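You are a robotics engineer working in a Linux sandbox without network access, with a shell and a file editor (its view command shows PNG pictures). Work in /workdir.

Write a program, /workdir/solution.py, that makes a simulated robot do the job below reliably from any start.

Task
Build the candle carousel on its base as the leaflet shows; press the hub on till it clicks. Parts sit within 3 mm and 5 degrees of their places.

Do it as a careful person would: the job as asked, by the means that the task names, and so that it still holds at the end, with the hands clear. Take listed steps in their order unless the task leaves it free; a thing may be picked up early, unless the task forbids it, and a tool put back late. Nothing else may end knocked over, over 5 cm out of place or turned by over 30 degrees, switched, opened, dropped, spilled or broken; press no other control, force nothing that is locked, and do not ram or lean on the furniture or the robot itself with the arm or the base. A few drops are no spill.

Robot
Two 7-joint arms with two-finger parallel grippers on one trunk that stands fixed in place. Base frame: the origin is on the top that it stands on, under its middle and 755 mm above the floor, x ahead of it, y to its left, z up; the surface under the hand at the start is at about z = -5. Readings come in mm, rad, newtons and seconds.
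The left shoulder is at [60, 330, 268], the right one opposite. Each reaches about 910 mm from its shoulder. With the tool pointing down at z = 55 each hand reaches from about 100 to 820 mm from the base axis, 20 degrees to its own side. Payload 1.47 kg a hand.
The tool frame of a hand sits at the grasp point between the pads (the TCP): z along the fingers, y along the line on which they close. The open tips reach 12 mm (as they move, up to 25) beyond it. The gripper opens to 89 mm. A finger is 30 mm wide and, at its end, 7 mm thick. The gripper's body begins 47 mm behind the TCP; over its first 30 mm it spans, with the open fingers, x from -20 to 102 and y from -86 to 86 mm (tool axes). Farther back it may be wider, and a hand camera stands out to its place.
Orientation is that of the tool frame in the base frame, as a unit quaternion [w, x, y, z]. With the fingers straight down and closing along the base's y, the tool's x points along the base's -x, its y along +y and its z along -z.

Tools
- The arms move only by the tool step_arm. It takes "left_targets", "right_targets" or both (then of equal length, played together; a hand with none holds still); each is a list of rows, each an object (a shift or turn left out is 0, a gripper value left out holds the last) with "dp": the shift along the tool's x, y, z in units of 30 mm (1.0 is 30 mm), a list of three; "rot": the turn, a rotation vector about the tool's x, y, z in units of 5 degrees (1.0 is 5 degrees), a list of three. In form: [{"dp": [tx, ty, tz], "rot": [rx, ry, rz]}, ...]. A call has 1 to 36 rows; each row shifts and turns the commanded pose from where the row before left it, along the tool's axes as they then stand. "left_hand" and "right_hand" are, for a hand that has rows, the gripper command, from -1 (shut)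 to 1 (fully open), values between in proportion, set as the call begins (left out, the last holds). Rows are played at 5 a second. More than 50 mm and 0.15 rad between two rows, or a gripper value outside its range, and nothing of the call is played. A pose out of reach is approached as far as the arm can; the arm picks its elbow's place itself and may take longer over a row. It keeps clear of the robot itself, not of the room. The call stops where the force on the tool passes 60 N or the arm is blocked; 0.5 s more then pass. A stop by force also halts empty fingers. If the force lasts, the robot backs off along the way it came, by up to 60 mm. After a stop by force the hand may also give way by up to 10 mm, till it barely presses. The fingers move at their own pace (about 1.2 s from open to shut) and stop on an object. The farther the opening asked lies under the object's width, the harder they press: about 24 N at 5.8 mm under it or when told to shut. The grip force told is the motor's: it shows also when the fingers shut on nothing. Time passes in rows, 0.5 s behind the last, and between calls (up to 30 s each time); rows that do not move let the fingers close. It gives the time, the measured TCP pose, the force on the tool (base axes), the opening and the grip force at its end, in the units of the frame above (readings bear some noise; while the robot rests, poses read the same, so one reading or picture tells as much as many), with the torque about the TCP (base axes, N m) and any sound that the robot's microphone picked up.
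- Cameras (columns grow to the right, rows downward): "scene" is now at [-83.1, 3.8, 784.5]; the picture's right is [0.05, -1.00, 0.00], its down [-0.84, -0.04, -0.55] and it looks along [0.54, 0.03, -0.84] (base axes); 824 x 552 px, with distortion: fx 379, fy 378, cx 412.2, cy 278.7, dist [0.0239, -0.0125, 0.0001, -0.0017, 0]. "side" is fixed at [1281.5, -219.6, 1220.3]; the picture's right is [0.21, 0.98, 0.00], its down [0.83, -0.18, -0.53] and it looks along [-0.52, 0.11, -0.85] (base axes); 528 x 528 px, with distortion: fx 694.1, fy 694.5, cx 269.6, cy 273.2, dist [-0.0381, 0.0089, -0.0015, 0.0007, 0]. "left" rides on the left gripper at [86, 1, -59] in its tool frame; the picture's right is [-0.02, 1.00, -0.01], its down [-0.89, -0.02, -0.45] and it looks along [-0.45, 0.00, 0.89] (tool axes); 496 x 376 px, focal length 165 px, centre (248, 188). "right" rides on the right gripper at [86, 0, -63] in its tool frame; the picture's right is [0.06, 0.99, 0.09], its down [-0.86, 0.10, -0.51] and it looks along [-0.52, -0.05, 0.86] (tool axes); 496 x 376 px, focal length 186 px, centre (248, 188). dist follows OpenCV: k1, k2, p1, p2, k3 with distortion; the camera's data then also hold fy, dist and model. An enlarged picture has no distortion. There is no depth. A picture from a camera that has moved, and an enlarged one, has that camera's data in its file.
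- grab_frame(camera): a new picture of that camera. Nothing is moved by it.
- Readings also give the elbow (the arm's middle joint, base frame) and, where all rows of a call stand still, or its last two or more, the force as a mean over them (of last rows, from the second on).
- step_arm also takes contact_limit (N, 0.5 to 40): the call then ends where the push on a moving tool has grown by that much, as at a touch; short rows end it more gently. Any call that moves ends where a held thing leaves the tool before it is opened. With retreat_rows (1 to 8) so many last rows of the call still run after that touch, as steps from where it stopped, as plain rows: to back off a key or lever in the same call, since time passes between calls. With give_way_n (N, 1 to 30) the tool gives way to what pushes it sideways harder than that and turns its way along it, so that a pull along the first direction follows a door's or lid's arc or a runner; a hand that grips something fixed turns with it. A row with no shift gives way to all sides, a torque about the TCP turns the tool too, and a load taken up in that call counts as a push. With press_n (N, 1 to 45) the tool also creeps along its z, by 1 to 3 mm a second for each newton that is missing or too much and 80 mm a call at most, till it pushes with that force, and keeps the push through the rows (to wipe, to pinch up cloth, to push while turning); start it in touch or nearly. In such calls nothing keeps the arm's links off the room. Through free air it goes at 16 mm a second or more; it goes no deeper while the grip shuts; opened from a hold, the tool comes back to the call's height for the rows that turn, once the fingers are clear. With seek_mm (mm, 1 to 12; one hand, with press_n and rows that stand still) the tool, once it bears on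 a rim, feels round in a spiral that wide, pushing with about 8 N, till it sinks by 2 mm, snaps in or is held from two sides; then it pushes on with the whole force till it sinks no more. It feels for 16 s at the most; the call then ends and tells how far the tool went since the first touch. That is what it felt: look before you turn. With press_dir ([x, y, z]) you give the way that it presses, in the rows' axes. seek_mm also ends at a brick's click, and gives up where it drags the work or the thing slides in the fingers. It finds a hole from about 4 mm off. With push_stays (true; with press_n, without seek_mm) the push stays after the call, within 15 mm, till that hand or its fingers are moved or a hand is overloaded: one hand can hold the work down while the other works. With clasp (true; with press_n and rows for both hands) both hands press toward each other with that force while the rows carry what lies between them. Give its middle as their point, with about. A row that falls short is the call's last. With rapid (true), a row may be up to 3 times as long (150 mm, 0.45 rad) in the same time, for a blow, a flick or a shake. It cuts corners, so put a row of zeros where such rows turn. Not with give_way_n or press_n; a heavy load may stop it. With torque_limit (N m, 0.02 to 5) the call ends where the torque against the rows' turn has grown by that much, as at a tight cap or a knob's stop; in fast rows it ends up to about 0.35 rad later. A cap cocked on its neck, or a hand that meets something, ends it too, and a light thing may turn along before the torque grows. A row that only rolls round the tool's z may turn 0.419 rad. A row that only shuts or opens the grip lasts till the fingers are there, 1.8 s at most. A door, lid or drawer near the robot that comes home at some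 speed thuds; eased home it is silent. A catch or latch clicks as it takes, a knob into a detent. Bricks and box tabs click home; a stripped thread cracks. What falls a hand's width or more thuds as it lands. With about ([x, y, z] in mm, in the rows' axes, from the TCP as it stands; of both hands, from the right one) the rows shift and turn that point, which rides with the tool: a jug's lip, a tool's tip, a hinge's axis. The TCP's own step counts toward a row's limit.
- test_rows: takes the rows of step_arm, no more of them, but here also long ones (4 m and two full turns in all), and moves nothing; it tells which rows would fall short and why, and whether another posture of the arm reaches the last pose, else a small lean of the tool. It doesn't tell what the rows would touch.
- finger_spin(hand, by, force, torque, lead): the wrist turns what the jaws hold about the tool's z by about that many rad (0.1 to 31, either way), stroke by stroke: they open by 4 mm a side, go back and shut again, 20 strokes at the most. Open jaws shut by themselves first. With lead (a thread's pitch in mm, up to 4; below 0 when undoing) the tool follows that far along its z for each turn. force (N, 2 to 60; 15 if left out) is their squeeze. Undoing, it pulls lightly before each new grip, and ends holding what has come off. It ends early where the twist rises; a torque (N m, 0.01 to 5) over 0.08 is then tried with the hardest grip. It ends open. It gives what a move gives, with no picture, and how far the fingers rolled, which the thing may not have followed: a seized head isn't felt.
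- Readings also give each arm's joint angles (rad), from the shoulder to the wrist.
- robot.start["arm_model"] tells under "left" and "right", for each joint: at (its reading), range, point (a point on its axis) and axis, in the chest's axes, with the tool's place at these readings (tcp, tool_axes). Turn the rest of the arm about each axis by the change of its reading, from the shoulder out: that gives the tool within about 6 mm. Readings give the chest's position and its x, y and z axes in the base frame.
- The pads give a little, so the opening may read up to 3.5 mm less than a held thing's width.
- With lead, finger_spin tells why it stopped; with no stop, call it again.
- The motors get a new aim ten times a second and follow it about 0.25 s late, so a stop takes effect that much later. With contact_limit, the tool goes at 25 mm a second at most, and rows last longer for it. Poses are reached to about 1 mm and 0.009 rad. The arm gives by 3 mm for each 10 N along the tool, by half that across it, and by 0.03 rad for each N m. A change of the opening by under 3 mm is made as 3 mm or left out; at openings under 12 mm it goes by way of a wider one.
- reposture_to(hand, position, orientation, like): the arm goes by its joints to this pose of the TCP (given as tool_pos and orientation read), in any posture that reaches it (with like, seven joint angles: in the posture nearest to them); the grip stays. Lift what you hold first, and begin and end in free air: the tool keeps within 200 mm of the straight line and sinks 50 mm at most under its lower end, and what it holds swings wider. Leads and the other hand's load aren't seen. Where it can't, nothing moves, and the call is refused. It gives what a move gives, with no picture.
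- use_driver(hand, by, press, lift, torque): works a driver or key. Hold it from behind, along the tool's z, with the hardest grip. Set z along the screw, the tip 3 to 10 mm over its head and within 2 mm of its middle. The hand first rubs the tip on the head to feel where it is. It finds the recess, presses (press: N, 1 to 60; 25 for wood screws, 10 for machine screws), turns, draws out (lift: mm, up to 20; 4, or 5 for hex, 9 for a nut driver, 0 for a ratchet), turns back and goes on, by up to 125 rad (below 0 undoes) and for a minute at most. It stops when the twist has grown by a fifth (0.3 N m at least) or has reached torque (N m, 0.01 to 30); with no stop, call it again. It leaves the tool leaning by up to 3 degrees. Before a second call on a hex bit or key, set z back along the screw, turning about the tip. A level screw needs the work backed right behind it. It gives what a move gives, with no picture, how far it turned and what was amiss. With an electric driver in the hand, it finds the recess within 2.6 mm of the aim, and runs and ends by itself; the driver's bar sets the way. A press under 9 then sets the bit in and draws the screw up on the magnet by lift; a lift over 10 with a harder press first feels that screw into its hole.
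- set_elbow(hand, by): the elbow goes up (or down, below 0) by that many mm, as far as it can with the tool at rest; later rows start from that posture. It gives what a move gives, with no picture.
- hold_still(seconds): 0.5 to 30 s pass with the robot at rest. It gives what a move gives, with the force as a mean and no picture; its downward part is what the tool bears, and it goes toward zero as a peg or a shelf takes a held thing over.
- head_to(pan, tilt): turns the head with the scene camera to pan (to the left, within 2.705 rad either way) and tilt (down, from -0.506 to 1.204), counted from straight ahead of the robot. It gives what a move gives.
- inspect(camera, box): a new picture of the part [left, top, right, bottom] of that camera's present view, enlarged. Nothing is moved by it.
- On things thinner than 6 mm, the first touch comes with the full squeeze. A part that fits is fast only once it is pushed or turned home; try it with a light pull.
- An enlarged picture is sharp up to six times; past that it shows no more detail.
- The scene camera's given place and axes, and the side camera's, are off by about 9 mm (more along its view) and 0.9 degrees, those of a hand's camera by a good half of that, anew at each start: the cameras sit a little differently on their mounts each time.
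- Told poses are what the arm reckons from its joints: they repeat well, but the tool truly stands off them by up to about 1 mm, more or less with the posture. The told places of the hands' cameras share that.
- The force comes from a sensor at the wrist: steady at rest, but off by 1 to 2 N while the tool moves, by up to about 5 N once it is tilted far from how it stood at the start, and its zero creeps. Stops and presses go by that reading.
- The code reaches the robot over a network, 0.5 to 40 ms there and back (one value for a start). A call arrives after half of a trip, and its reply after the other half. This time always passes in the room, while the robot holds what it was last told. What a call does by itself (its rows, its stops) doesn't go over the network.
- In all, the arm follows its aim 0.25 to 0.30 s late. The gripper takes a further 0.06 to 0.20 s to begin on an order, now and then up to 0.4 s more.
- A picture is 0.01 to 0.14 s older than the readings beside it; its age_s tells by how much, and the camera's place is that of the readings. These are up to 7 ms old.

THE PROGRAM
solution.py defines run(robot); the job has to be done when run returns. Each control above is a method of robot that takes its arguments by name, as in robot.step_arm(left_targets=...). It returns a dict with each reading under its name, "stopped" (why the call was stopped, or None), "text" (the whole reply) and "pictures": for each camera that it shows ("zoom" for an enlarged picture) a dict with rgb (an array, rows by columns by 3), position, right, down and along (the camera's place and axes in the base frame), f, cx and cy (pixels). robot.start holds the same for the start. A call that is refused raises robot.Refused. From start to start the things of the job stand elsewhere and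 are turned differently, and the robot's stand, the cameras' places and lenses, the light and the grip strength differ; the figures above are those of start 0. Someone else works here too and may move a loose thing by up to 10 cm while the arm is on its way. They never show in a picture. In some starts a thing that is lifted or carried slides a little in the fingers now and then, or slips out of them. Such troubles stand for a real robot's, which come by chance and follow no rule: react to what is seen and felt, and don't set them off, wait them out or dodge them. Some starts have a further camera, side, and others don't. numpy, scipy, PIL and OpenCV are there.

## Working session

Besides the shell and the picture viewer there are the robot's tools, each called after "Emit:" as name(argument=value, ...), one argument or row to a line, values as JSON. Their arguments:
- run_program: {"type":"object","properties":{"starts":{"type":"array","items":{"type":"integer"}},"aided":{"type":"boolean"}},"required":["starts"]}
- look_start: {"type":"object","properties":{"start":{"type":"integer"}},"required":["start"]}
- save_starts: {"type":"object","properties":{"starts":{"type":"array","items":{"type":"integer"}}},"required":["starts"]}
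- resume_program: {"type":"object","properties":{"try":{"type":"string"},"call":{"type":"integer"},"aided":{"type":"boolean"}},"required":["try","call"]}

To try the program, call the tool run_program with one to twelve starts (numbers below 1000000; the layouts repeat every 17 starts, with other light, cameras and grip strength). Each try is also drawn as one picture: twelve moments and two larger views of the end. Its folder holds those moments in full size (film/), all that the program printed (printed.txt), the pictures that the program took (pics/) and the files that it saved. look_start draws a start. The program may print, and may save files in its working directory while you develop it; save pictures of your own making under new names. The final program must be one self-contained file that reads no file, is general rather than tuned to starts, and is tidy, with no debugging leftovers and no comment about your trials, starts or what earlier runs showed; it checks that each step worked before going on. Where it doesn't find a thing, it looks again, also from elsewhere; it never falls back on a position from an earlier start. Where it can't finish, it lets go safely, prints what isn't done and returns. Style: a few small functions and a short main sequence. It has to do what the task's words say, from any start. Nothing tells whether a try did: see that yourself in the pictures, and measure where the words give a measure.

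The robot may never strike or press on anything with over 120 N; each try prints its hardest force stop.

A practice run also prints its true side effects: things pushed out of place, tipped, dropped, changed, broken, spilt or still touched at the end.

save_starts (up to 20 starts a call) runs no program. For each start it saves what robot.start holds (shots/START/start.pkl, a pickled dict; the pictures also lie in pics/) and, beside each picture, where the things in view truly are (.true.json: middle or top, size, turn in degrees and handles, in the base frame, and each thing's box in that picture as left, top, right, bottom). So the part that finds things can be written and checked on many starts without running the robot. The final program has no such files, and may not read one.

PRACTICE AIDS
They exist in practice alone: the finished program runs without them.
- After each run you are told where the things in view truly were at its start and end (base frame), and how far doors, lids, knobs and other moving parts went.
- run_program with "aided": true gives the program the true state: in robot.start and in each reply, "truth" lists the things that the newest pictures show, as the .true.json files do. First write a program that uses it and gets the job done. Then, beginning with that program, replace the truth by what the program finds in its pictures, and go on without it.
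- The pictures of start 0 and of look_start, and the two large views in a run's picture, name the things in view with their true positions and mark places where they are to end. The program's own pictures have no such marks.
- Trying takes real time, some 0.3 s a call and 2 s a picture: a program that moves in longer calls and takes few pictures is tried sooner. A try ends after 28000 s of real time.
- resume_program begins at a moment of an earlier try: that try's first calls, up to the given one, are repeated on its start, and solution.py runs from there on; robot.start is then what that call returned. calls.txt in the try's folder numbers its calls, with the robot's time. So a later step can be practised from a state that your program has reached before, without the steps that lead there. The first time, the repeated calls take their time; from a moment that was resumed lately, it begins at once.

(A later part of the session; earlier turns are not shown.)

```bash
cd /workdir/dev; cat src/i_skills.py
```

```text
# ---------------------------------------------------------------- watching the carousel

def arrange(shop):
    """Puts the built parts where their seats now are."""
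    for part in shop.built:
        part.pose = part.parent.pose @ part.seat


def free_seats(shop, kind):
    """What takes the kind, and its seats that are still empty."""
    _, parent, seats = next(step for step in LEAFLET if step[0] == kind)
    parent = shop.the(parent)
    taken = [part.seat for part in shop.built if part.kind == kind]
    seats = [seat for seat in seats if all(distance(seat, other) > 5 for other in taken)]
    return parent, [seat @ turn('z', angle) for seat in seats for angle in ((0, 180) if kind == 'turntable' else (0,))]


def set_rotor(shop, angle):
    turntable = shop.the('turntable')
    turntable.seat = pose_of(turntable.seat[:3, 3]) @ turn('z', angle)
    arrange(shop)


def rotor_angle(shop):
    return heading(shop.the('turntable').seat[:, 0])


def rotor_marks(shop):
    """What shows how the rotor is turned."""
    return [part.holes() if part.kind in ('turntable', 'hub') else part
            for part in shop.built if part.kind in ROTOR]


def follow_rotor(shop, views):
    """Finds how the rotor is turned. It counts as unturned unless the views plainly show otherwise."""
    @functools.cache
    def evidence(by, reach=2.5):
        set_rotor(shop, before + by)
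        return support(rotor_marks(shop), views, shop.things, reach) - min(1.5 * abs(by), 8 + abs(by) / 60)

    before = rotor_angle(shop)
    rough = max(range(-18, 19, 6), key=evidence)
    if evidence(rough) < 6 * len(rotor_marks(shop)):
        rough = max(range(-180, 180, 6), key=evidence)
    set_rotor(shop, before + rough)
    marks = rotor_marks(shop)
    fit(marks, views, leeway(0.2, (0.1, 0.1, 3)), 3, shop.things, marks[0].pose)
    fine = wrap(heading((inv(shop.the('base').pose) @ marks[0].pose)[:, 0]) - before)
    set_rotor(shop, before + max(0, fine, key=lambda by: evidence(by, 1.0)))


def follow_carousel(shop, views, head=None):
    """Brings the place of the base and the turn of the rotor up to date."""
    base = shop.the('base')
    base.pose = shift(z=shop.floor - base.pose[2, 3]) @ base.pose
    arrange(shop)
    steady = [base, *(part for part in shop.built if part.kind not in ('snowman', 'fir', 'vane'))]
    fit(steady, views, leeway((3, 3, 0.4), (0, 0, 2)), 5, shop.things, base.pose)
    arrange(shop)
    if support(steady, views, shop.things, 1) < 0:
        raise Astray('the carousel is not where it was')
    if head:
        aim_head(shop, steady, head, leeway(1.5, 0.2), 4)
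    if shop.built:
        follow_rotor(shop, [*views, head] if head else views)


def refind_carousel(shop):
    """Searches for the base again, after it has not been where it was."""
    base, tiles = shop.the('base'), head_tiles(shop)
    found = find_base(shop, tiles)
    angle = heading(base.pose[:, 0])
    base.pose = shift(*found.pose[:2, 3], shop.floor) @ turn('z', angle + wrap(heading(found.pose[:, 0]) - angle, 180))
    arrange(shop)
    follow_carousel(shop, tiles)


def misfit(part, pose):
    """How far a part is from a pose, as a share of what is allowed."""
    nearest = min(pose @ symmetries(part.kind), key=lambda way: norm(rotation_vector(inv(way) @ part.pose)))
    round_ = PERIODS.get(part.kind) == 0 or part.kind in ('turntable', 'hub')
    degrees = (degrees_between(nearest[:3, 2], part.pose[:3, 2]) if round_
               else np.degrees(norm(rotation_vector(inv(nearest) @ part.pose))))
    return max(norm(part.middle - part.copy(nearest).middle) / (4 if part.kind == 'vane' else 2.5), degrees / 4.5)


def count_as_built(shop, part, parent, seat):
    angle = heading((inv(parent.pose @ seat) @ part.pose)[:, 0]) if part.kind in ('turntable', 'hub') else 0
    part.parent, part.seat = parent, seat @ turn('z', angle) @ turn('y', VANE_SAG if part.kind == 'vane' else 0)
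    shop.built.append(part)
    arrange(shop)


def accept_if_seated(shop, part):
    """Counts a part that was found as built if it sits in one of its seats."""
    parent, seats = free_seats(shop, part.kind)
    seat = min(seats, key=lambda one: misfit(part, parent.pose @ one))
    if misfit(part, parent.pose @ seat) < 1:
        count_as_built(shop, part, parent, seat)
    return part in shop.built


def look_round(shop, thing, count, radius, reach):
    """Pictures of the carousel or a part of it from several sides, some from low down."""
    views = []
    for _ in range(count):
        views.append(look(shop, shop.arms_by_distance(thing)[0], thing, radius, reach, views, steep=(30, 50, 68)))
    return views


def confirm(shop, part, views):
    """Whether these or better views show a built part in its seat; if not, it counts as loose again."""
    for closer in False, True:
        if closer:
            views = look_round(shop, part, 2, part.shape.radius + 45, 260)
            follow_carousel(shop, views)
        seen = part.copy()
        fit([seen], views, leeway(2, (3, 3, 5)), 4, shop.besides(part))
        if agreement(seen, views, shop.besides(part)) > 0.38 and misfit(seen, part.pose) < 1:
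            if part.kind in ('turntable', 'hub'):
                part.seat = part.seat @ turn('z', heading((inv(part.pose) @ seen.pose)[:, 0]))
            arrange(shop)
            return True
    shop.built.remove(part)
    return False


def check_work(shop):
    """Looks the carousel over from all round; whether every built part is still in its seat."""
    whole = Thing('carousel', shop.the('base').pose, Shape(('wood', lathe((80, 30), (80, 170)))))
    views = look_round(shop, whole, 3, 130, 330)
    follow_carousel(shop, views)
    bearing = [part.parent for part in shop.built]
    return all([confirm(shop, part, views) for part in list(shop.built) if part not in bearing])


# ---------------------------------------------------------------- handling a part

def holds(arm, grip):
    return arm.gap > max(grip.width - 5, 3) and arm.squeeze > 2


def take_hold(shop, part, plan, views=()):
    """Closes the fingers on the part, after a last look from just above it."""
    arm, gap, relative = plan.arm, plan.grip.width + PLAY, inv(part.pose) @ plan.tool
    _, back, _ = handling(shop, arm, plan.tool[None], gap, LIFT, shop.besides(part))
    arm.set_gap(gap)
    travel(shop, arm, back[0], plan.tool @ shift(z=-BACK))
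    view = hand_picture(shop, arm, part.middle, part.shape.radius + 25)
    if part in shop.built:
        follow_carousel(shop, [view])
    else:
        fit([part], [*views, view], leeway(2, 1), 3, shop.things)
        fit([part], [view], leeway((1.5, 1.5, 0.3), 0.2), 2, shop.things, pose_of(part.middle, view.pose[:3, :3]))
    if agreement(part, [view], shop.things) < 0.42:
        raise Setback(f'the {part.kind} is no longer where it was')
    tool = part.pose @ relative
    if arm.glide(tool @ shift(z=-12), contact_limit=8) or arm.glide(tool, 2.5, contact_limit=6):
        if distance(arm.pose, tool) > 2:
            arm.glide(tool @ shift(z=-BACK))
            raise Setback(f'the fingers met something on the way to the {part.kind}')
    arm.set_gap(GENTLE.get(part.kind, 0))
    if not holds(arm, plan.grip) or arm.gap > plan.grip.width + 5.5:
        let_go(arm, gap)
        raise Setback(f'the fingers did not get the {part.kind}')


def let_go(arm, gap):
    arm.load = None
    arm.set_gap(gap)
    arm.glide(arm.pose @ shift(z=-12), 4)
    arm.glide(arm.pose @ shift(z=12 - BACK), contact_limit=15)


def landing(shop, part):
    """Where a falling part would first meet something."""
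    drops = np.array([shift(z=-drop) @ part.pose for drop in range(0, 1000, 4)])
    skins = place_points(drops, part.shape.skin)
    return drops[(shop.gaps(skins, np.zeros(skins.shape[1]), shop.besides(part)).min(1) < 0).argmax()]


def squared(hold, point):
    """The hold after flat faces of the part have come to lie against the pads."""
    closing = hold[:3, 1]
    face = np.sign(closing) * (abs(closing) == abs(closing).max())
    swing = unit(np.cross(closing, face)) * np.radians(degrees_between(closing, face))
    return twist(np.r_[point, swing]) @ shift(*-point) @ hold


def held_askew(arm):
    return arm.load.kind == 'vane' and arm.gap > 13.5


def find_in_hand(shop, arm, views, slides=(0, 12)):
    """Measures how the part sits in the fingers, where it may have swung or slid; returns how surely.

    The hand shades the part, so the fits are judged without regard to colour.
    """
    part, tries = arm.load, []
    if part.kind in ('vane', 'beam') and not held_askew(arm):
        part.pose = arm.pose @ inv(squared(arm.hold, arm.grip.point))
    frame = pose_of(place_points(part.pose, arm.grip.point), arm.pose[:3, :3])
    tight, wide = leeway((0.8, 0.3, 1.2), (1, 5, 2)), leeway((5, 0.5, 6), (6, 15, 4))
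    for slide, errors, reach in (0, tight, 4), *((slide, wide, 12) for slide in slides):
        moved = part.copy(shift(z=-slide) @ part.pose)
        fit([moved], views, errors, reach, shop.besides(part), frame)
        moved.shape = part.shape.colourless
        tries.append((agreement(moved, views, shop.besides(part), 0.4) + 0.04 * (not tries), moved.pose))
    score, part.pose = max(tries, key=lambda item: item[0])
    arm.hold = inv(part.pose) @ arm.pose
    early = shortfall(symmetries(part.kind) @ arm.hold, arm.grip.width, arm.grip.rim)
    arm.grip = arm.grip._replace(point=part.local(frame[:3, 3]), early=min(early, ENTRIES[part.kind] - 3))
    return score


def check_load(shop, arm):
    """Makes sure that the fingers still have the part. One that has slid to a thinner place is lifted back."""
    while arm.load and not holds(arm, arm.grip):
        part, height = arm.load, arm.load.middle[2]
        arm.rest()
        view = hand_picture(shop, arm, part.middle, part.shape.radius + 50)
        arm.grip = arm.grip._replace(width=arm.gap)
        if not holds(arm, arm.grip):
            arm.load, part.pose = None, landing(shop, part)
            arm.glide(arm.pose @ shift(z=-30), contact_limit=8)
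            raise Fallen(f'the {part.kind} has slipped out of the fingers')
        print(f'The {part.kind} has slid in the fingers.')
        find_in_hand(shop, arm, [view], range(0, 61, 12))
        arm.glide(shift(z=max(height - part.middle[2], 0)) @ arm.pose, 4, contact_limit=15)


def look_at_load(shop, arm):
    check_load(shop, arm)
    return find_in_hand(shop, arm, [hand_picture(shop, arm, arm.load.middle, arm.load.shape.radius + 25)])


def pick_up(shop, part, plan, views):
    """Takes the part and lifts it; whether it then sits in the fingers well enough to be built in."""
    arm = plan.arm
    take_hold(shop, part, plan, views)
    arm.load, arm.grip, arm.hold = part, plan.grip, inv(part.pose) @ arm.pose
    arm.hold = arm.hold @ shift(y=(inv(arm.hold) @ np.r_[plan.grip.point, 1])[1])
    for rise, pace in (18, 4), (LIFT - 18, 14):
        arm.glide(shift(z=rise) @ arm.pose, pace, contact_limit=15)
        check_load(shop, arm)
    return look_at_load(shop, arm) > 0.36 and not held_askew(arm)


def carry_over(shop, arm, targets, rise, raised, extra=0.0):
    """Takes the held part to above the best of the targets; returns the pose that it is to get there."""
    part, grip = arm.load, arm.grip._replace(pose=arm.hold)
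    costs, tools = grip_costs(shop, arm, part, targets, [grip], rise, raised)
    if not np.isfinite(costs.min()):
        raise Setback(f'the {part.kind} cannot be put there as it is held')
    tool = tools[(costs[:, 0] + extra).argmin(), 0]
    _, _, above = handling(shop, arm, tool[None], grip.width + PLAY, rise, shop.besides(part))
    travel(shop, arm, above[0], shift(z=rise) @ tool)
    check_load(shop, arm)
    return shift(z=-raised) @ tool @ inv(grip.pose)


def lay_down(shop, arm):
    """Leaves the held part on the mat, the right way up if that can be done, else as it hangs."""
    check_load(shop, arm)
    up = -arm.hold[:3, 2]
    hanging = -np.degrees(np.arcsin(np.clip(up[0], -1, 1))), heading(up[:0:-1]), 3, 50
    places, costs = lying_places(shop, arm.load, [*RELEASES[arm.load.kind], hanging])
    place = carry_over(shop, arm, places, LIFT, DROP, costs)
    look_at_load(shop, arm)
    if not arm.glide(shift(z=8) @ place @ arm.hold, 8, contact_limit=6):
        arm.glide(shift(z=-6) @ place @ arm.hold, 1.3, contact_limit=4)
    let_go(arm, arm.grip.width + PLAY)


def lower_into(shop, arm, seat, nudges):
    """Lowers the held part into its seat, feeling round it where it meets the rim."""
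    entry, goal = ENTRIES[arm.load.kind], seat @ arm.hold
    for nudge in nudges:
        mouth = shift(*nudge, entry + 2.5) @ goal
        arm.glide(mouth, 4, contact_limit=8)
        arm.glide(mouth)
        for limit in 4, 8:
            arm.glide(shift(z=goal[2, 3] - 3 - arm.pose[2, 3]) @ arm.pose, 1.3, contact_limit=limit)
            check_load(shop, arm)
            if (arm.pose - goal)[2, 3] < arm.grip.early + 2.5:
                return True
        arm.glide(shift(z=mouth[2, 3] - arm.pose[2, 3]) @ arm.pose, 4)
    return False


def press_home(arm):
    """Presses the hub straight down, harder and harder, till it clicks."""
    for force in 15, 25, 33, 40, 45:
        if arm.clicked:
            break
        arm.step([{}] * 6, press_n=force, press_dir=(-arm.pose[2, :3]).tolist())
    if not arm.clicked:
        arm.glide(shift(z=ENTRIES['hub'] + HOVER) @ arm.pose, 4)
        raise Setback('the hub has not clicked')


def watch(shop, arm, point, radius):
    """Pictures by the hand and the head, by which the carousel and the held part are brought up to date."""
    own, head = hand_picture(shop, arm, point, radius), head_picture(shop, point, radius + 20)
    check_load(shop, arm)
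    follow_carousel(shop, [own], head)
    if arm.load:
        find_in_hand(shop, arm, [own, head])
    return own, head


def hover(shop, arm, radius):
    """Brings the held part over a free seat, once more if it has shifted much; returns its pose in that seat."""
    part = arm.load
    parent, seats = free_seats(shop, part.kind)
    for _ in range(2):
        goal = carry_over(shop, arm, [parent.pose @ seat for seat in seats], ENTRIES[part.kind] + HOVER,
                          arm.grip.early + 1.5)
        seat, planned = inv(parent.pose) @ goal, goal @ arm.hold
        watch(shop, arm, (part.middle + goal[:3, 3]) / 2, radius)
        if abs(place_points(parent.pose @ seat @ arm.hold - planned, [(0, 0, 20), (0, 0, -60)])).max() < 6:
            break
    return parent.pose @ seat


def insert(shop, arm):
    """Puts the held part into a free seat, and checks that it sits there."""
    part, arm.clicked = arm.load, False
    radius = max(70, part.shape.radius + 25)
    for ring in 0, 0.9, 1.6:
        goal = hover(shop, arm, radius)
        nudges = [(0, 0)] + [turn('z', angle)[:2, 0] * ring for angle in range(0, 360, 60) if ring]
        if lower_into(shop, arm, goal, nudges):
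            watch(shop, arm, part.middle, radius)
            if part.kind == 'hub' or misfit(part, shift(z=arm.grip.early) @ goal) < 2.5:
                break
        arm.glide(shift(z=(goal @ arm.hold - arm.pose)[2, 3] + ENTRIES[part.kind] + HOVER) @ arm.pose, 5)
    else:
        raise Setback(f'the {part.kind} does not go in')
    if part.kind == 'hub':
        press_home(arm)
    let_go(arm, arm.grip.width + PLAY)
    parent, seats = free_seats(shop, part.kind)
    count_as_built(shop, part, parent, min(seats, key=lambda seat: norm(parent.pose @ seat - goal)))
    if not confirm(shop, part, watch(shop, arm, part.middle, radius)):
        raise Setback(f'the {part.kind} does not seem to sit right')


def turn_rotor(shop, by):
    """Turns the rotor by its spindle or, once that is on, by the hub."""
    handle = [part for part in shop.built if part.kind in ('turntable', 'hub')][-1]
    grips, plans = [grip for grip in GRIPS[handle.kind] if grip.pose[2, 2] < -0.999], []
    for arm, grip in itertools.product(shop.arms, grips):
        tools = handle.pose @ symmetries(handle.kind) @ grip.pose
        costs, joints, _ = handling(shop, arm, tools, grip.width + PLAY, LIFT, shop.besides(handle))
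        ends = joints[:, 6] - np.radians(by) * (arm.axes[6] @ arm.tool[:3, 2])
        plans += [Plan(cost + grip.cost + arm.parked + abs(end) / 3, arm, grip, tool)
                  for cost, end, tool in zip(costs, ends, tools) if abs(end) < 2.8 and np.isfinite(cost)]
    plan, angle = cheapest(plans), rotor_angle(shop) + by
    if not plan.arm:
        raise Setback('no hand can turn the rotor')
    take_hold(shop, handle, plan)
    plan.arm.glide(plan.arm.pose @ turn('z', rotor_angle(shop) - angle), contact_limit=12)
    set_rotor(shop, angle)
    let_go(plan.arm, plan.grip.width + PLAY)
    follow_carousel(shop, [hand_picture(shop, plan.arm, handle.middle, 110)])


# ---------------------------------------------------------------- the job

def set_aside(shop, blocker):
    """Moves a loose part that is in the way to a free place."""
    blocker.failures += 1
    part, views = study(shop, blocker)
    if part:
        plan = easiest_take(shop, part)
        if not plan.arm:
            raise Setback(f'no grip suits the {part.kind} that is in the way')
        pick_up(shop, part, plan, views)
        lay_down(shop, plan.arm)


def fit_part(shop, kind):
    """Finds a loose part of the kind and builds it in, or lays it ready for that."""
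    part, views = find_part(shop, kind)
    if accept_if_seated(shop, part):
        return
    part.failures += 1
    takes = {arm: ways_to_take(shop, arm, part) for arm in shop.arms}
    if not any(takes.values()):
        return set_aside(shop, find_blocker(shop, part))
    plan, by, direct = plan_direct(shop, part, takes), 0, True
    if plan.cost > 16 and kind in ROTOR and kind != 'turntable':
        turned, angle = plan_with_turn(shop, part, takes)
        plan, by = (turned._replace(cost=turned.cost + 4), angle) if turned.cost + 4 < plan.cost else (plan, 0)
    if plan.cost > 20 and (detour := plan_detour(shop, part, takes)).cost + 10 < plan.cost:
        plan, by, direct = detour, 0, False
    if by:
        turn_rotor(shop, by)
    if not pick_up(shop, part, plan, views) or not direct:
        return lay_down(shop, plan.arm)
    try:
        insert(shop, plan.arm)
    except Astray:
        refind_carousel(shop)
        insert(shop, plan.arm)


def missing(shop):
    return [kind for kind, count in PARTS.items() for _ in range(count - sum(p.kind == kind for p in shop.built))]


def free_hands(shop):
    """Puts down what a hand still holds."""
    for arm in shop.arms:
        if arm.load:
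            arm.load.failures += 1
            lay_down(shop, arm)


def next_move(shop):
    """Does the next thing that the carousel needs; whether it is finished."""
    free_hands(shop)
    if missing(shop):
        fit_part(shop, missing(shop)[0])
    elif abs(wrap(rotor_angle(shop), 180)) > 3:
        turn_rotor(shop, -wrap(rotor_angle(shop), 180))
    else:
        return check_work(shop)
    return False


def build(shop):
    tries, remedy = collections.Counter(), None
    while tries[len(shop.built)] < 20:
        tries[len(shop.built)] += 1
        try:
            if remedy:
                remedy(shop)
                remedy = None
            if next_move(shop):
                return
        except Setback as setback:
            print(f'Setback: {setback}.')
            remedy = {Astray: refind_carousel, Fallen: check_work}.get(type(setback))
    raise Hopeless('too many setbacks')


def set_down_here(shop):
    """Lowers what cannot be taken anywhere onto whatever is under it."""
    for arm in shop.arms:
        if arm.load:
            arm.glide(shift(z=-6) @ landing(shop, arm.load) @ arm.hold, 2, contact_limit=4)
            let_go(arm, arm.grip.width + PLAY)


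def withdraw(shop):
    """Leaves the hands empty and clear of the work."""
    for step in free_hands, free_hands, set_down_here, lambda _: park(shop, *shop.arms):
        try:
            step(shop)
        except (Setback, shop.robot.Refused) as setback:
            print(f'Setback: {setback}.')


def run(robot):
    shop = Shop(robot)
    try:
        survey(shop)
        build(shop)
        print('The carousel is built.')
    except (Setback, Hopeless, robot.Refused) as reason:
        print(f'Stopped: {reason}. Not built in: {", ".join(missing(shop)) or "nothing"}.')
    withdraw(shop)
```

```bash
cd /workdir/dev; cat src/a_geometry.py src/b_parts.py
```

```text
"""Builds the candle carousel on its base, in the order of the leaflet.

Each part is a set of convex pieces. The same pieces are matched to the edges in the pictures and
serve to keep the hands clear. Lengths are in mm and poses are 4 x 4 matrices in the base frame.
"""
import collections
import functools
import itertools

import cv2
import numpy as np
from numpy.linalg import inv, norm
from scipy.spatial import ConvexHull
from scipy.spatial.transform import Rotation


class Setback(Exception):
    """A step did not work; it may be tried again."""


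class Astray(Setback):
    """The carousel has been moved."""


class Fallen(Setback):
    """A part has left the fingers."""


class Hopeless(Exception):
    """A step cannot be done."""


# ---------------------------------------------------------------- poses

STILL = np.eye(4)


def pose_of(position, rotation=STILL[:3, :3]):
    pose = np.eye(4)
    pose[:3, :3], pose[:3, 3] = rotation, position
    return pose


def shift(x=0.0, y=0.0, z=0.0):
    return pose_of((x, y, z))


def turn(axis, degrees):
    i, j = {'x': (1, 2), 'y': (2, 0), 'z': (0, 1)}[axis]
    pose, angle = np.eye(4), np.radians(degrees)
    pose[i, i] = pose[j, j] = np.cos(angle)
    pose[j, i], pose[i, j] = np.sin(angle), -np.sin(angle)
    return pose


def twist(step):
    """The pose for a shift and a rotation vector."""
    return pose_of(step[:3], Rotation.from_rotvec(step[3:]).as_matrix())


def rotation_vector(pose):
    return Rotation.from_matrix(pose[..., :3, :3]).as_rotvec()


def place_points(pose, points):
    """Points given in a pose, or in each of several, as seen from outside."""
    origin = pose[:3, 3] if pose.ndim == 2 else pose[..., None, :3, 3]
    return np.asarray(points) @ pose[..., :3, :3].swapaxes(-1, -2) + origin


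def unit(vectors):
    return vectors / (norm(vectors, axis=-1, keepdims=True) + 1e-12)


def degrees_between(a, b):
    return np.degrees(np.arccos(np.clip(unit(a) @ unit(b), -1, 1)))


def heading(vector):
    return np.degrees(np.arctan2(vector[1], vector[0]))


def wrap(angle, period=360):
    return (angle + period / 2) % period - period / 2


def distance(a, b):
    return norm(a[:3, 3] - b[:3, 3])


def tilt_of(pose):
    return degrees_between(pose[:3, 2], STILL[:3, 2])


# ---------------------------------------------------------------- shapes

def batches(rows, size):
    """Slices that cover the rows, for work that would take much memory all at once."""
    return [slice(first, first + size) for first in range(0, len(rows), size)]


def box(x0, x1, y0, y1, z0, z1):
    return np.array(list(itertools.product((x0, x1), (y0, y1), (z0, z1))), float)


def lathe(*profile, x=0.0, y=0.0):
    """Corners of a solid of revolution through the given (radius, height) pairs."""
    count = 4 * int(3 + 1.6 * np.sqrt(max(radius for radius, _ in profile)))
    angles = np.arange(count) * 2 * np.pi / count
    return np.vstack([np.c_[x + radius * np.cos(angles), y + radius * np.sin(angles), np.full(count, z)]
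                      for radius, z in profile])


def spot(radius, z, x=0.0, y=0.0):
    """A round mark on a level face, such as the mouth of a hole."""
    return lathe((radius, z - 0.02), (radius, z + 0.02), x=x, y=y)


BEVELS = unit(np.array([way for way in itertools.product((-1, 0, 1), repeat=3) if any(way)]))


def hull_of(corners):
    """Bounding planes and true edges (two ends, two faces) of the convex hull."""
    hull = ConvexHull(corners)
    planes, face = np.unique(hull.equations.round(6) + 0.0, axis=0, return_inverse=True)
    edges = [(*np.delete(triangle, k), face[i], face[j]) for i, triangle in enumerate(hull.simplices)
             for k, j in enumerate(hull.neighbors[i]) if face[i] < face[j]]
    edges = np.array(edges)
    bevels = np.c_[BEVELS, -(corners @ BEVELS.T).max(0)]
    return np.vstack([planes, bevels]), corners[edges[:, :2]], edges[:, 2:]


def along_edges(ends, step):
    """Evenly spread points on the edges, with the edge of each."""
    lengths = norm(ends[:, 1] - ends[:, 0], axis=1)
    passed = np.cumsum(lengths)
    marks = np.arange(step / 2, passed[-1], step)
    edge = np.searchsorted(passed, marks)
    share = ((passed[edge] - marks) / lengths[edge])[:, None]
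    return ends[edge, 0] * share + ends[edge, 1] * (1 - share), edge


class Shape:
    """Convex pieces, each given as (colour, corners)."""

    def __init__(self, *pieces):
        planes, ends, faces = zip(*(hull_of(corners) for _, corners in pieces))
        self.first = np.cumsum([0] + [len(p) for p in planes[:-1]])
        self.planes, self.ends = np.vstack(planes), np.vstack(ends)
        self.faces = np.vstack([f + first for f, first in zip(faces, self.first)])
        self.piece = np.repeat(np.arange(len(pieces)), [len(e) for e in ends])
        self.pieces, self.colours = pieces, np.array([colour for colour, _ in pieces])
        self.corners = np.vstack([corners for _, corners in pieces])
        self.middle = (self.corners.min(0) + self.corners.max(0)) / 2
        self.radius = norm(self.corners - self.middle, axis=1).max()

    def skin(self):
        points = np.vstack([self.corners, along_edges(self.ends, 2.0)[0]])
        return points[np.unique((points * 6 / self.radius).round(), axis=0, return_index=True)[1]]

    def holes(self):
        return Shape(*(piece for piece in self.pieces if piece[0] == 'hole'))

    def colourless(self):
        return Shape(*((f'any {colour}', corners) for colour, corners in self.pieces))

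    def heights(self, points):
        return points @ self.planes[:, :3].T + self.planes[:, 3]

    def gaps(self, points):
        """How far each point is at least from the shape; below zero inside it."""
        return np.maximum.reduceat(self.heights(points), self.first, axis=1).min(1)

    def crossed(self, eye, points, beyond=1.0):
        """For each point and piece: does the line of sight pass through the piece?"""
        at_eye = self.heights(eye) + 0.3
        slope = self.heights(points) + 0.3 - at_eye + 1e-9
        meet = -at_eye / slope
        enter = np.maximum.reduceat(np.where(slope < 0, meet, 0), self.first, axis=1)
        leave = np.minimum.reduceat(np.where(slope > 0, meet, beyond), self.first, axis=1)
        return enter < np.minimum(leave, beyond)

    def outline(self, eye, step):
        """Points of the visible outline, with their outward directions and colours."""
        facing = self.heights(eye) > 0
        rim = np.flatnonzero(facing[self.faces[:, 0]] != facing[self.faces[:, 1]])
        points, edge = along_edges(self.ends[rim], step)
        edge = rim[edge]
        outward = unit(np.cross(self.ends[edge, 1] - self.ends[edge, 0], points - eye))
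        bisector = self.planes[self.faces[edge], :3].sum(1)
        outward *= np.sign((outward * bisector).sum(1))[:, None]
        colours = self.colours[self.piece[edge]]
        blends = self.crossed(eye, points + outward, 9.0) & (colours[:, None] == self.colours)
        seen = ~self.crossed(eye, points).any(1) & ~blends.any(1)
        return points[seen], outward[seen], colours[seen]


class Balls:
    """A part of the robot, as a cluster of balls."""

    def __init__(self, centres, radii):
        self.centres, self.radii = centres, radii

    def hides(self, eye, points):
        apart = norm(self.centres - eye, axis=1) > self.radii + 10
        centres, radii = self.centres[apart] - eye, self.radii[apart]
        hidden = np.zeros(len(points), bool)
        for rows in batches(points, 1000):
            ahead = unit(points[rows] - eye) @ centres.T
            nearest = np.clip(ahead, 0, norm(points[rows] - eye, axis=1)[:, None])
            hidden[rows] = ((centres ** 2).sum(1) - 2 * nearest * ahead + nearest ** 2 < radii ** 2).any(1)
        return hidden


def string_of_balls(start, end, radius, pitch=0.8):
    """Rows of centre and radius."""
    count = 1 + int(np.ceil(norm(np.subtract(end, start)) / radius / pitch))
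    return np.c_[np.linspace(start, end, count), np.full(count, radius)]


def stem_roll(degrees):
    """A turn of a vane about its stem."""
    return shift(z=6) @ turn('x', degrees) @ shift(z=-6)


def vane_blade():
    half = [(38, 8), (92, 26), (100, 18)]
    flat = [(x, side * y, z) for x, y in half for side in (-1, 1) for z in (4.75, 7.25)]
    return place_points(stem_roll(30), flat)


def easel_rib(y):
    return np.array([(x, y + side, z) for x, z in ((88, 3), (-69, 3), (-17, 190)) for side in (-1.5, 1.5)])


MAT_THICKNESS, VANE_SAG = 12, 2.5
SHAPES = {
    'base': Shape(('brown', lathe((98, 8), (100, 10), (100, 28), (98, 30))),
                  ('brass', lathe((16, 30), (16, 32.5))),
                  ('brass', lathe((4, 32.5), (4, 47), (3, 48))),
                  *[('hole', spot(4.8, 30, x=x)) for x in (-70, 70)],
                  *[('hole', spot(19.8, 30, y=y)) for y in (-74.2, 74.2)]),
    'turntable': Shape(('white', lathe((49.3, 0), (50, 0.7), (50, 11.3), (49.3, 12))),
                       ('wood', lathe((9, 12), (9, 89))),
                       ('brass', lathe((4, 89), (4, 135), (3, 136))),
                       ('hole', spot(4.8, 12, x=34))),
    'snowman': Shape(('wood', lathe((3.8, 0), (4.5, 0.7), (4.5, 11))),
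                     ('white', lathe((8, 11), (11.7, 14.5), (13.5, 20), (13.5, 23), (12, 28), (8.3, 32))),
                     ('white', lathe((8, 32), (10, 38), (10.4, 42), (9.5, 46), (7.5, 49))),
                     ('black', lathe((10.3, 49), (10.3, 51.5))),
                     ('black', lathe((7, 51.5), (7, 63)))),
    'fir': Shape(('wood', lathe((3.8, 0), (4.5, 0.7), (4.5, 11))),
                 ('brown', lathe((10.5, 11), (10.5, 23))),
                 ('green', lathe((14, 23), (7, 39))),
                 ('green', lathe((12, 39), (5.7, 54))),
                 ('green', lathe((9, 54), (0.4, 73)))),
    'tealight': Shape(('metal', lathe((18.3, 0), (19, 0.7), (19, 21.5))), ('white', spot(18.7, 21.5))),
    'post': Shape(('wood', lathe((3.8, 0), (4.5, 0.7), (4.5, 12))),
                  ('red', lathe((7.3, 12), (8, 12.7), (8, 111.3), (7.3, 112))),
                  ('wood', lathe((4.5, 112), (4.5, 123.3), (3.8, 124)))),
    'beam': Shape(('brown', box(-85, 85, -12, 12, 0, 12)),
                  *[('hole', spot(5.15 if x else 4.5, z, x=x)) for x in (-70, 0, 70) for z in (0, 12)]),
    'hub': Shape(('red', lathe((36.3, 0), (37, 0.7), (37, 15.3), (36.3, 16))),
                 ('brass', lathe((8.5, 16), (8.5, 36), (0.6, 50))),
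                 *[('hole', place_points(turn('z', angle), box(19.3, 30.7, -3.7, 3.7, z - 0.02, z + 0.02)))
                   for angle in range(0, 360, 60) for z in (0, 16)]),
    'vane': Shape(('wood', box(-7, 40, -5.9, 5.9, 0, 11.8)), ('wood', vane_blade()),
                  ('wood', box(-5.4, 5.4, -3.4, 3.4, -14, 0))),
    'holder': Shape(('grey', box(-14, 14, -14, 14, 0, 16)), ('hole', spot(5, 16))),
    'bump': Shape(('grey', lathe((20, 0), (20, 16)))),
    'trestles': Shape(('grey', box(-55, 55, -25, 25, -8, 0))),
    'mat': Shape(('mat', box(-450, 450, -140, 140, -MAT_THICKNESS, 0))),
    'easel': Shape(('card', place_points(shift(96) @ turn('y', -30), box(-4, 0, -213, 213, 2, 299))),
                   ('card', box(-98, 96, -210, 210, 0, 3)), *[('card', easel_rib(y)) for y in (-138, 138)]),
    'trunk': Shape(('dark', lathe((65, -10), (65, 330), x=-15)), ('dark', lathe((60, 330), (60, 900), x=-55)),
                   *[('dark', lathe((60, -10), (60, 170), x=60, y=y)) for y in (-330, 330)]),
}

SHAPES['pegless vane'] = Shape(*SHAPES['vane'].pieces[:2])

# The ways each kind lies on a level top and propped on something, as (pitch, roll).
RESTS = {'turntable': [(0, 0), (110, 0)], 'snowman': [(0, 0), (96, 0)], 'fir': [(0, 0), (97, 0)],
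         'tealight': [(0, 0), (90, 0), (180, 0)], 'post': [(0, 0), (90, 0)], 'beam': [(0, 0), (0, 90)],
         'hub': [(0, 0), (137, 0)], 'easel': [(0, 0), (-100, 0)],
         'vane': [(11, -30), (0, -58), (-8, -79), (-8, 98), (0, 134), (0, 163)]}
PROPPED = {'tealight': [(35, 0)], 'hub': [(90, 0)], 'vane': [(3, 0), (0, -20)]}
# The turn about its axis after which a kind looks the same; 0 for the round ones.
PERIODS = {'base': 180, 'mat': 180, 'beam': 180, 'hub': 60, 'holder': 90, 'snowman': 0, 'fir': 0,
           'tealight': 0, 'post': 0}

# The steps of the leaflet: the kind of part, what takes it, and its seats there.
LEAFLET = [('turntable', 'base', [shift(z=32.5)]),
           ('snowman', 'turntable', [shift(34, 0, 1)]),
           ('fir', 'turntable', [shift(-34, 0, 1)]),
           ('tealight', 'base', [shift(0, y, 18) for y in (-74.2, 74.2)]),
           ('post', 'base', [shift(x, 0, 18) for x in (-70, 70)]),
           ('beam', 'base', [shift(z=130)]),
           ('hub', 'turntable', [shift(z=120.5)]),
           ('vane', 'hub', [turn('z', angle) @ shift(25, 0, 16) for angle in range(0, 360, 60)])]
PARTS = {kind: len(seats) for kind, _, seats in LEAFLET}
ROTOR = 'turntable', 'snowman', 'fir', 'hub', 'vane'
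# How far above its seat each kind begins to enter.
ENTRIES = {'turntable': 16, 'snowman': 11, 'fir': 11, 'tealight': 12, 'post': 12, 'beam': 39, 'hub': 16, 'vane': 14}
```

```bash
cd /workdir/dev; cat src/g_find.py
```

```text
# ---------------------------------------------------------------- finding things

TABLE = np.array([0.0, -900.0]), np.array([950.0, 650.0])
BORNE_OUT = 0.54


def picture(shop, camera, box):
    zoom = shop.robot.inspect(camera=camera.name, box=box)['pictures']['zoom']
    view = view_of(zoom, [arm.balls() for arm in shop.arms])
    view.pose, view.rgb = pose_of(camera.bias) @ view.pose @ camera.mount, camera.balanced(view.rgb)
    return view


def hand_picture(shop, arm, point, radius):
    arm.rest()
    return picture(shop, arm.camera, arm.camera.box_round(arm.pose, point, radius))


def head_picture(shop, point, radius):
    return picture(shop, shop.head, shop.head.box_round(STILL, point, radius))


def head_tiles(shop, margin=170):
    """Enlarged pictures from the head that cover the mat and so much of the table round it."""
    park(shop, *shop.arms)
    mat, whole = shop.the('mat'), shop.head.whole
    border = mat.shape.corners + np.sign(mat.shape.corners) * (margin, margin, 0)
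    pixels = np.clip(whole.project(place_points(mat.pose, border)), 0, whole.size)
    low, high, size = pixels.min(0), pixels.max(0), whole.size // 3
    counts = np.ceil((high - low) / (size - 6)).astype(int)
    starts = [np.linspace(a, max(a, b), n).astype(int) for a, b, n in zip(low, high - size, counts)]
    return [picture(shop, shop.head, np.r_[corner, corner + size].tolist()) for corner in itertools.product(*starts)]


def look(shop, arm, thing, radius, reach=250, earlier=(), roll_weight=0.0, steep=(15, 35, 50)):
    """A picture by the hand camera, from a side that shows the thing well and differs from the earlier ones."""
    sides = np.array([pose_of(thing.middle) @ turn('z', round_) @ turn('y', off) @ shift(z=reach) @ turn('x', 180)
                      for off in steep for round_ in range(0, 360, 30)])
    skin = place_points(thing.pose, thing.shape.skin)
    screens = [other for other in shop.besides(thing) if other.kind not in ('mat', 'holder')]
    costs = np.array([8 * np.any([other.hides(side[:3, 3], skin) for other in screens], 0).mean()
                      + sum(max(0, 55 - degrees_between(side[:3, 2], thing.middle - view.eye)) / 8 for view in earlier)
                      for side in sides])
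    cameras = (sides[:, None] @ np.array([turn('z', roll) for roll in range(0, 360, 45)])).reshape(-1, 4, 4)
    tools = cameras @ inv(arm.camera.offset)
    joints, strains = postures(shop, arm, tools)
    costs = np.repeat(costs, 8) + strains + abs(joints - arm.joints) @ (0.5, 0.5, 0.3, 0.3, 0.3, 0.3, 0.25)
    for view in earlier:
        costs += roll_weight * np.maximum(0, 2 - norm(rotation_vector(inv(view.pose) @ cameras), axis=1))
    rows = np.flatnonzero(np.isfinite(costs))
    costs[rows] += 3 * crowding(shop.gaps(*arm.hand_at(tools[rows], OPEN), shop.things) - shop.wary, 18, 10)
    best = costs.argmin()
    if not np.isfinite(costs[best]):
        raise Setback(f'the {arm.side} hand cannot get a look at the {thing.kind}')
    travel(shop, arm, joints[best], tools[best])
    if arm.gap < OPEN - 5 and not arm.load:
        arm.set_gap(OPEN)
    return hand_picture(shop, arm, thing.middle, radius)


def find_mat(views, floor):
    above = from_above(views, floor, *TABLE, 3.0)
    mask = (likeness(above.level(1.5)[0], 'mat') > 0.8).astype(np.uint8)
    count, labels, sizes, _ = cv2.connectedComponentsWithStats(cv2.morphologyEx(mask, cv2.MORPH_OPEN, np.ones((3, 3))))
    if count < 2:
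        raise Setback('the mat is not to be seen')
    areas = np.r_[0, sizes[1:, cv2.CC_STAT_AREA]]
    points = floor_grid(floor, *TABLE, 3.0)[areas[labels] > 0.15 * areas.max()]
    (x, y), (length, width), angle = cv2.minAreaRect(points[:, :2].astype(np.float32))
    if length < width:
        length, width, angle = width, length, angle + 90
    shape = Shape(('mat', box(-length / 2, length / 2, -width / 2, width / 2, -MAT_THICKNESS, 0)))
    return Thing('mat', shift(x, y, floor) @ turn('z', angle), shape)


def find_large(shop, kind, views, floor):
    """The base on the mat, or the easel that stands beside it or has fallen over, in the head's pictures."""
    screens = [thing for thing in shop.things if thing.kind == 'easel']
    chart = Chart(views, floor, *TABLE, screens, slack=6.0)
    candidates = [thing for thing in chart.search(kind, 60, shop.the('mat').middle, 550)
                  if tilt_of(thing.pose) > 45 or (shop.off_mat(thing.middle) > 50) == (kind == 'easel')][:10]
    for thing in candidates:
        lean = tilt_of(thing.pose) / 40 + shop.wary / 20
        fit([thing], views, leeway((12, 12, min(1 + 12 * lean, 12)), (lean, lean, 12)), 12, screens)
        thing.score = agreement(thing, views, screens, 2)
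        for view in views:
            view.levels.clear()
    if not any(thing.score > 0.45 for thing in candidates):
        raise Setback(f'the {kind} is not to be seen')
    return max(candidates, key=lambda thing: thing.score)


def find_easel(shop, tiles):
    whole = picture(shop, shop.head, [0, 0, *shop.head.whole.size.tolist()])
    return find_large(shop, 'easel', [whole, *tiles], shop.floor - MAT_THICKNESS)


def find_base(shop, tiles):
    found = find_large(shop, 'base', tiles, shop.floor)
    return found.copy(pose_of(found.pose[:3, 3]) @ turn('z', heading(found.pose[:, 0])))


def spot_parts(shop, views, wanted, centre, reach, least, anyhow=False):
    """Parts of the wanted kinds that pictures from one place show besides the known things, the likeliest first."""
    low, high = centre[:2] - reach - 100, centre[:2] + reach + 100
    low, high = np.maximum(low, TABLE[0] - 50), np.minimum(high, TABLE[1] + 50)
    known = [thing for thing in shop.things if thing.kind != 'mat']
    chart = Chart(views, shop.floor, low, high, known)
    candidates = [thing for kind, count in wanted.items() if count > 0
                  for thing in chart.search(kind, 6 + 4 * count, centre, reach, anyhow)]
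    del chart
    spotted = pick_out(candidates, from_above(views, shop.floor, low, high, 0.75), known, least)
    return sorted(spotted, key=lambda thing: shop.off_mat(thing.middle) / 2000 - thing.score)


def take_stock(shop, views):
    """Notes the parts that the head sees: first the plain ones, then those partly hidden if they stand upright."""
    for least, most_tilt in (0.67, 180), (0.57, 180), (0.36, 8):
        wanted = {kind: count - sum(thing.kind == kind for thing in shop.things) for kind, count in PARTS.items()}
        if not any(wanted.values()):
            break
        for thing in spot_parts(shop, views, wanted, shop.the('mat').middle, 500, least):
            if wanted[thing.kind] > 0 and tilt_of(thing.pose) <= most_tilt:
                wanted[thing.kind] -= 1
                shop.things.append(thing)


def find_bumps(shop, views):
    """Where nothing should be put down: the grey holders on the mat, and the trestles under the beam."""
    mat, level = shop.the('mat'), shop.floor + 12
    rgb, ground = from_above(views, level, *TABLE, 3.0).rgb, floor_grid(level, *TABLE, 3.0)
    grey = likeness(rgb, 'grey') - likeness(rgb, 'mat') > 0.5
    grey &= (abs(mat.local(ground)) < mat.shape.corners.max(0) - 25)[..., :2].all(2)
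    for thing in shop.besides(mat):
        grey[grey] = ~thing.shape.crossed(thing.local(views[0].eye), thing.local(ground[grey]), 1.1).any(1)
    blobs = cv2.morphologyEx(grey.astype(np.uint8), cv2.MORPH_OPEN, np.ones((3, 3)))
    count, labels = cv2.connectedComponents(blobs)
    feet = [ground[labels == label].mean(0) - (0, 0, 12) for label in range(1, count)]
    return [*(Thing('bump', pose_of(foot, mat.pose[:3, :3])) for foot in feet),
            *(Thing('trestles', beam.pose) for beam in shop.loose('beam'))]


def is_new(shop, thing):
    return all(norm(other.middle - thing.middle) > 0.4 * thing.shape.radius + 6
               for other in shop.things if other.kind == thing.kind)


def find_peg(shop, vane, views):
    """The vane or its like upside down. Only the peg tells them apart, and one that points down may be hidden."""
    def likelihood(way):
        pegless, tip = Thing('pegless vane', way.pose), place_points(way.pose, (0, 0, -14))
        evidence = support([way], views, shop.things, 1) - support([pegless], views, shop.things, 1)
        return (max(evidence, 0) + 3 if tilt_of(way.pose) < 70 else evidence) - 6 * (tip[2] < shop.floor_at(tip) - 5)

    return max(vane, vane.copy(vane.pose @ stem_roll(180)), key=likelihood)


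def find_holes(shop, part, views):
    """The round part, turned about its axis so that its holes are where they are seen."""
    ways = [part.copy(part.pose @ turn('z', angle)) for angle in range(0, PERIODS.get(part.kind, 360), 6)]
    return max(ways, key=lambda way: support([way.holes()], views, [part, *shop.things], 2.5))


def locate(shop, guess, views, anyhow=False):
    """The pose near the guess that the close views bear out best: lying as usual, or anyhow and at any height."""
    middle, candidates = guess.middle, [guess.copy()]
    levels = np.arange(shop.floor - MAT_THICKNESS, max(shop.floor + 46, middle[2]), 14)
    for view, level in itertools.product(views, levels if anyhow else [shop.floor_at(middle)]):
        chart = Chart([view], level, middle[:2] - 220, middle[:2] + 220)
        candidates += chart.search(guess.kind, 6, middle, 25, anyhow)
    best = max(candidates, key=lambda thing: settle(thing, views, shop.things, 9) * is_new(shop, thing))
    variants = [best.copy(best.pose @ stem_roll(roll)) for roll in ((0, 180, -25, 25) if best.kind == 'vane' else (0,))]
    best = max(variants, key=lambda thing: settle(thing, views, shop.things, 4))
    if best.kind in ('vane', 'turntable', 'hub'):
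        best = (find_peg if best.kind == 'vane' else find_holes)(shop, best, views)
        settle(best, views, shop.things, 2)
    return best


def refit_neighbours(shop, part, views):
    """Corrects the things near the part from the same close views, and adds the holders that they show."""
    charts = [Chart([view], shop.floor, part.middle[:2] - 220, part.middle[:2] + 220) for view in views]
    holders = [Thing('holder', bump.pose) for bump in shop.uneven if bump.kind == 'bump']
    holders += [holder for chart in charts for holder in chart.search('holder', 3, part.middle, 60)]
    for thing in [*shop.besides(part, shop.the('base'), shop.the('easel'), *shop.built), *holders]:
        if thing.kind == 'mat':
            fit([thing], views, leeway((6, 6, 0), 0), 8, shop.things)
        elif any(view.shows(thing.middle) for view in views):
            moved = thing.copy()
            if settle(moved, views, shop.besides(thing), 8) > 0.48:
                thing.pose = moved.pose
                if thing in holders and is_new(shop, thing):
                    shop.things.append(thing)


def study(shop, guess):
    """Looks closely at a supposed part from two sides; returns it with those views if it is there."""
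    if guess not in shop.things:
        shop.things.append(guess)
    arm, views = shop.arms_by_distance(guess)[0], []
    for _ in range(2):
        views.append(look(shop, arm, guess, max(75, guess.shape.radius + 30), earlier=views))
    shop.things.remove(guess)
    part = locate(shop, guess, views)
    if part.score < 0.7:
        leaning = locate(shop, guess, views, anyhow=True)
        part = leaning if leaning.score > max(part.score, BORNE_OUT) + 0.05 else part
    if part.score < BORNE_OUT or not is_new(shop, part):
        return None, views
    part.failures = guess.failures
    shop.things.append(part)
    refit_neighbours(shop, part, views)
    return part, views


def sweep_points(shop):
    """Places all over the mat and the table round it; first those near the mat that are hidden from the head."""
    def promise(point):
        patch = floor_grid(point[2], point - 80, point + 80, 20).reshape(-1, 3)
        hidden = np.any([thing.hides(shop.head.whole.eye, patch) for thing in shop.besides(mat)], 0)
        return hidden.mean() - shop.off_mat(point) / 250

    mat = shop.the('mat')
    points = place_points(mat.pose, [(x, y, 0) for y in range(-400, 401, 200) for x in range(-500, 501, 200)])
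    points = [point for point in points if point[0] > 100 and min(norm(a.shoulder - point) for a in shop.arms) < 850]
    return sorted(points, key=promise, reverse=True)


def guesses(shop, kind):
    """Where a part of the kind may be: as known, as the head now sees it, and as the hands see it."""
    base, mat = shop.the('base'), shop.the('mat')
    shop.things = shop.besides(*(part for part in shop.loose(kind) if part.failures > 1 and part.score < 0.6))
    yield from sorted(shop.loose(kind), key=lambda t: (t.failures, tilt_of(t.pose) > 8, distance(t.pose, base.pose)))
    tiles = head_tiles(shop, 400)
    for reach, anyhow in (650, False), (450, True):
        yield from spot_parts(shop, tiles, {kind: 15}, mat.middle, reach, 0.35, anyhow)[:2]
    for point in sweep_points(shop):
        place = Thing('holder', pose_of(point))
        try:
            view = look(shop, shop.arms_by_distance(place)[0], place, 170, reach=380)
        except Setback:
            continue
        yield from spot_parts(shop, [view], {kind: 4}, point, 170, 0.48)[:1]


def find_part(shop, kind):
    for guess in guesses(shop, kind):
        try:
            part, views = study(shop, guess)
        except Setback:
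            shop.things = shop.besides(guess)
            continue
        if part:
            return part, views
    raise Hopeless(f'no loose {kind} is to be seen')


def rough_fit(thing, views, errors):
    """The best of several fits that set out from all round the supposed pose."""
    tries = [thing.copy(pose_of(2 * errors[:3] * way) @ thing.pose) for way in BEVELS[::2]]
    for one in tries:
        fit([one], views, errors, 25)
    return max(tries, key=lambda one: agreement(one, views, reach=5)).pose


def calibrate(shop, arm, errors):
    """Finds how the hand camera truly sits, from several views of the base; returns where this hand has the base."""
    base, views = shop.the('base'), []
    for reach in 330, 260, 190, 260, 190, 330:
        try:
            views.append(look(shop, arm, base, 125, reach, views, roll_weight=1.5))
        except Setback:
            continue
        if len(views) == 2:
            base.pose = rough_fit(base, views, errors)
    mount = STILL
    for reach in 22, 8, 3:
        mount = mount @ fit([base], views, errors, reach, shop.things, mount_errors=leeway((5, 5, 9), 0.7))
        if agreement(base.holes(), views, shop.things, 3) < 0.5:
            base.pose = find_holes(shop, base, views).pose
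    if len(views) < 3 or min(agreement(base, [view], shop.things, 2) for view in views) < 0.45:
        raise Setback(f'the {arm.side} camera does not show the base where it should be')
    arm.camera.mount = arm.camera.mount @ mount
    return base.pose[:3, 3]


def calibrate_hands(shop):
    """Sets both hand cameras right, and makes the arms agree on where the base is."""
    base = shop.the('base')
    near, far = shop.arms_by_distance(base)
    places = calibrate(shop, near, leeway(15, (0, 0, 3))), calibrate(shop, far, leeway(1, (0, 0, 0.3)))
    if norm(np.subtract(*places)) > 4:
        raise Setback('the hands do not agree on where the base is')
    base.pose = pose_of(np.mean(places, 0), base.pose[:3, :3])
    for arm, place in zip((near, far), places):
        arm.camera.bias += base.pose[:3, 3] - place
    shop.floor = base.pose[2, 3]


def aim_head(shop, things, view, errors, reach):
    """Corrects the head camera so that the things, whose places are known, appear where they are."""
    shop.head.mount = shop.head.mount @ fit(things, [view], leeway(0, 0), reach, shop.things, mount_errors=errors)


def calibrate_head(shop, seen):
    """Sets the head camera right, which has seen the base at that pose."""
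    base = shop.the('base')
    park(shop, *shop.arms)
    view = head_picture(shop, place_points(seen, base.shape.middle), 130)
    rays = unit(place_points(inv(view.pose), [seen[:3, 3], base.pose[:3, 3]]))
    shop.head.mount = twist(np.r_[0, 0, 0, np.cross(*rays)])
    view.pose = view.pose @ shop.head.mount
    aim_head(shop, [base], view, leeway((7, 7, 12), 0.9), 8)


def find_bench(shop):
    """Finds the mat, the base and the easel as the head sees them; returns its pictures."""
    height, width, _ = shop.robot.start['pictures']['scene']['rgb'].shape
    shop.head = Camera('scene', shop.robot.inspect(camera='scene', box=[0, 0, width, height])['pictures']['zoom'])
    shop.things, shop.wary = [find_mat([shop.head.whole], shop.floor)], WARY
    tiles = head_tiles(shop)
    shop.things.append(find_easel(shop, tiles))
    shop.things.append(find_base(shop, tiles))
    return tiles


def take_bearings(shop):
    """Finds what stands on the table, sets the cameras right by the base, and then notes the parts afresh."""
    tiles = find_bench(shop)
    take_stock(shop, tiles)
    seen = shop.the('base').pose
    calibrate_hands(shop)
    calibrate_head(shop, seen)
    for tile in tiles:
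        tile.pose = tile.pose @ shop.head.mount
    shop.things, shop.wary = [find_mat(tiles, shop.floor), shop.the('base')], 0.0
    shop.things.append(find_easel(shop, tiles))
    take_stock(shop, tiles)
    shop.uneven = find_bumps(shop, tiles)


def survey(shop):
    """Takes the bearings, with the head turned otherwise if that fails."""
    for arm in shop.arms:
        arm.swing(PARKED)
    for pan, tilt in (-0.1, 1.05), (0.05, 1.0), (-0.3, 1.1), (0.2, 1.15):
        try:
            park(shop, *shop.arms)
            shop.robot.head_to(pan=pan, tilt=tilt)
            return take_bearings(shop)
        except Setback as setback:
            print(f'Setback: {setback}.')
    raise Hopeless('the work place cannot be made out')
```

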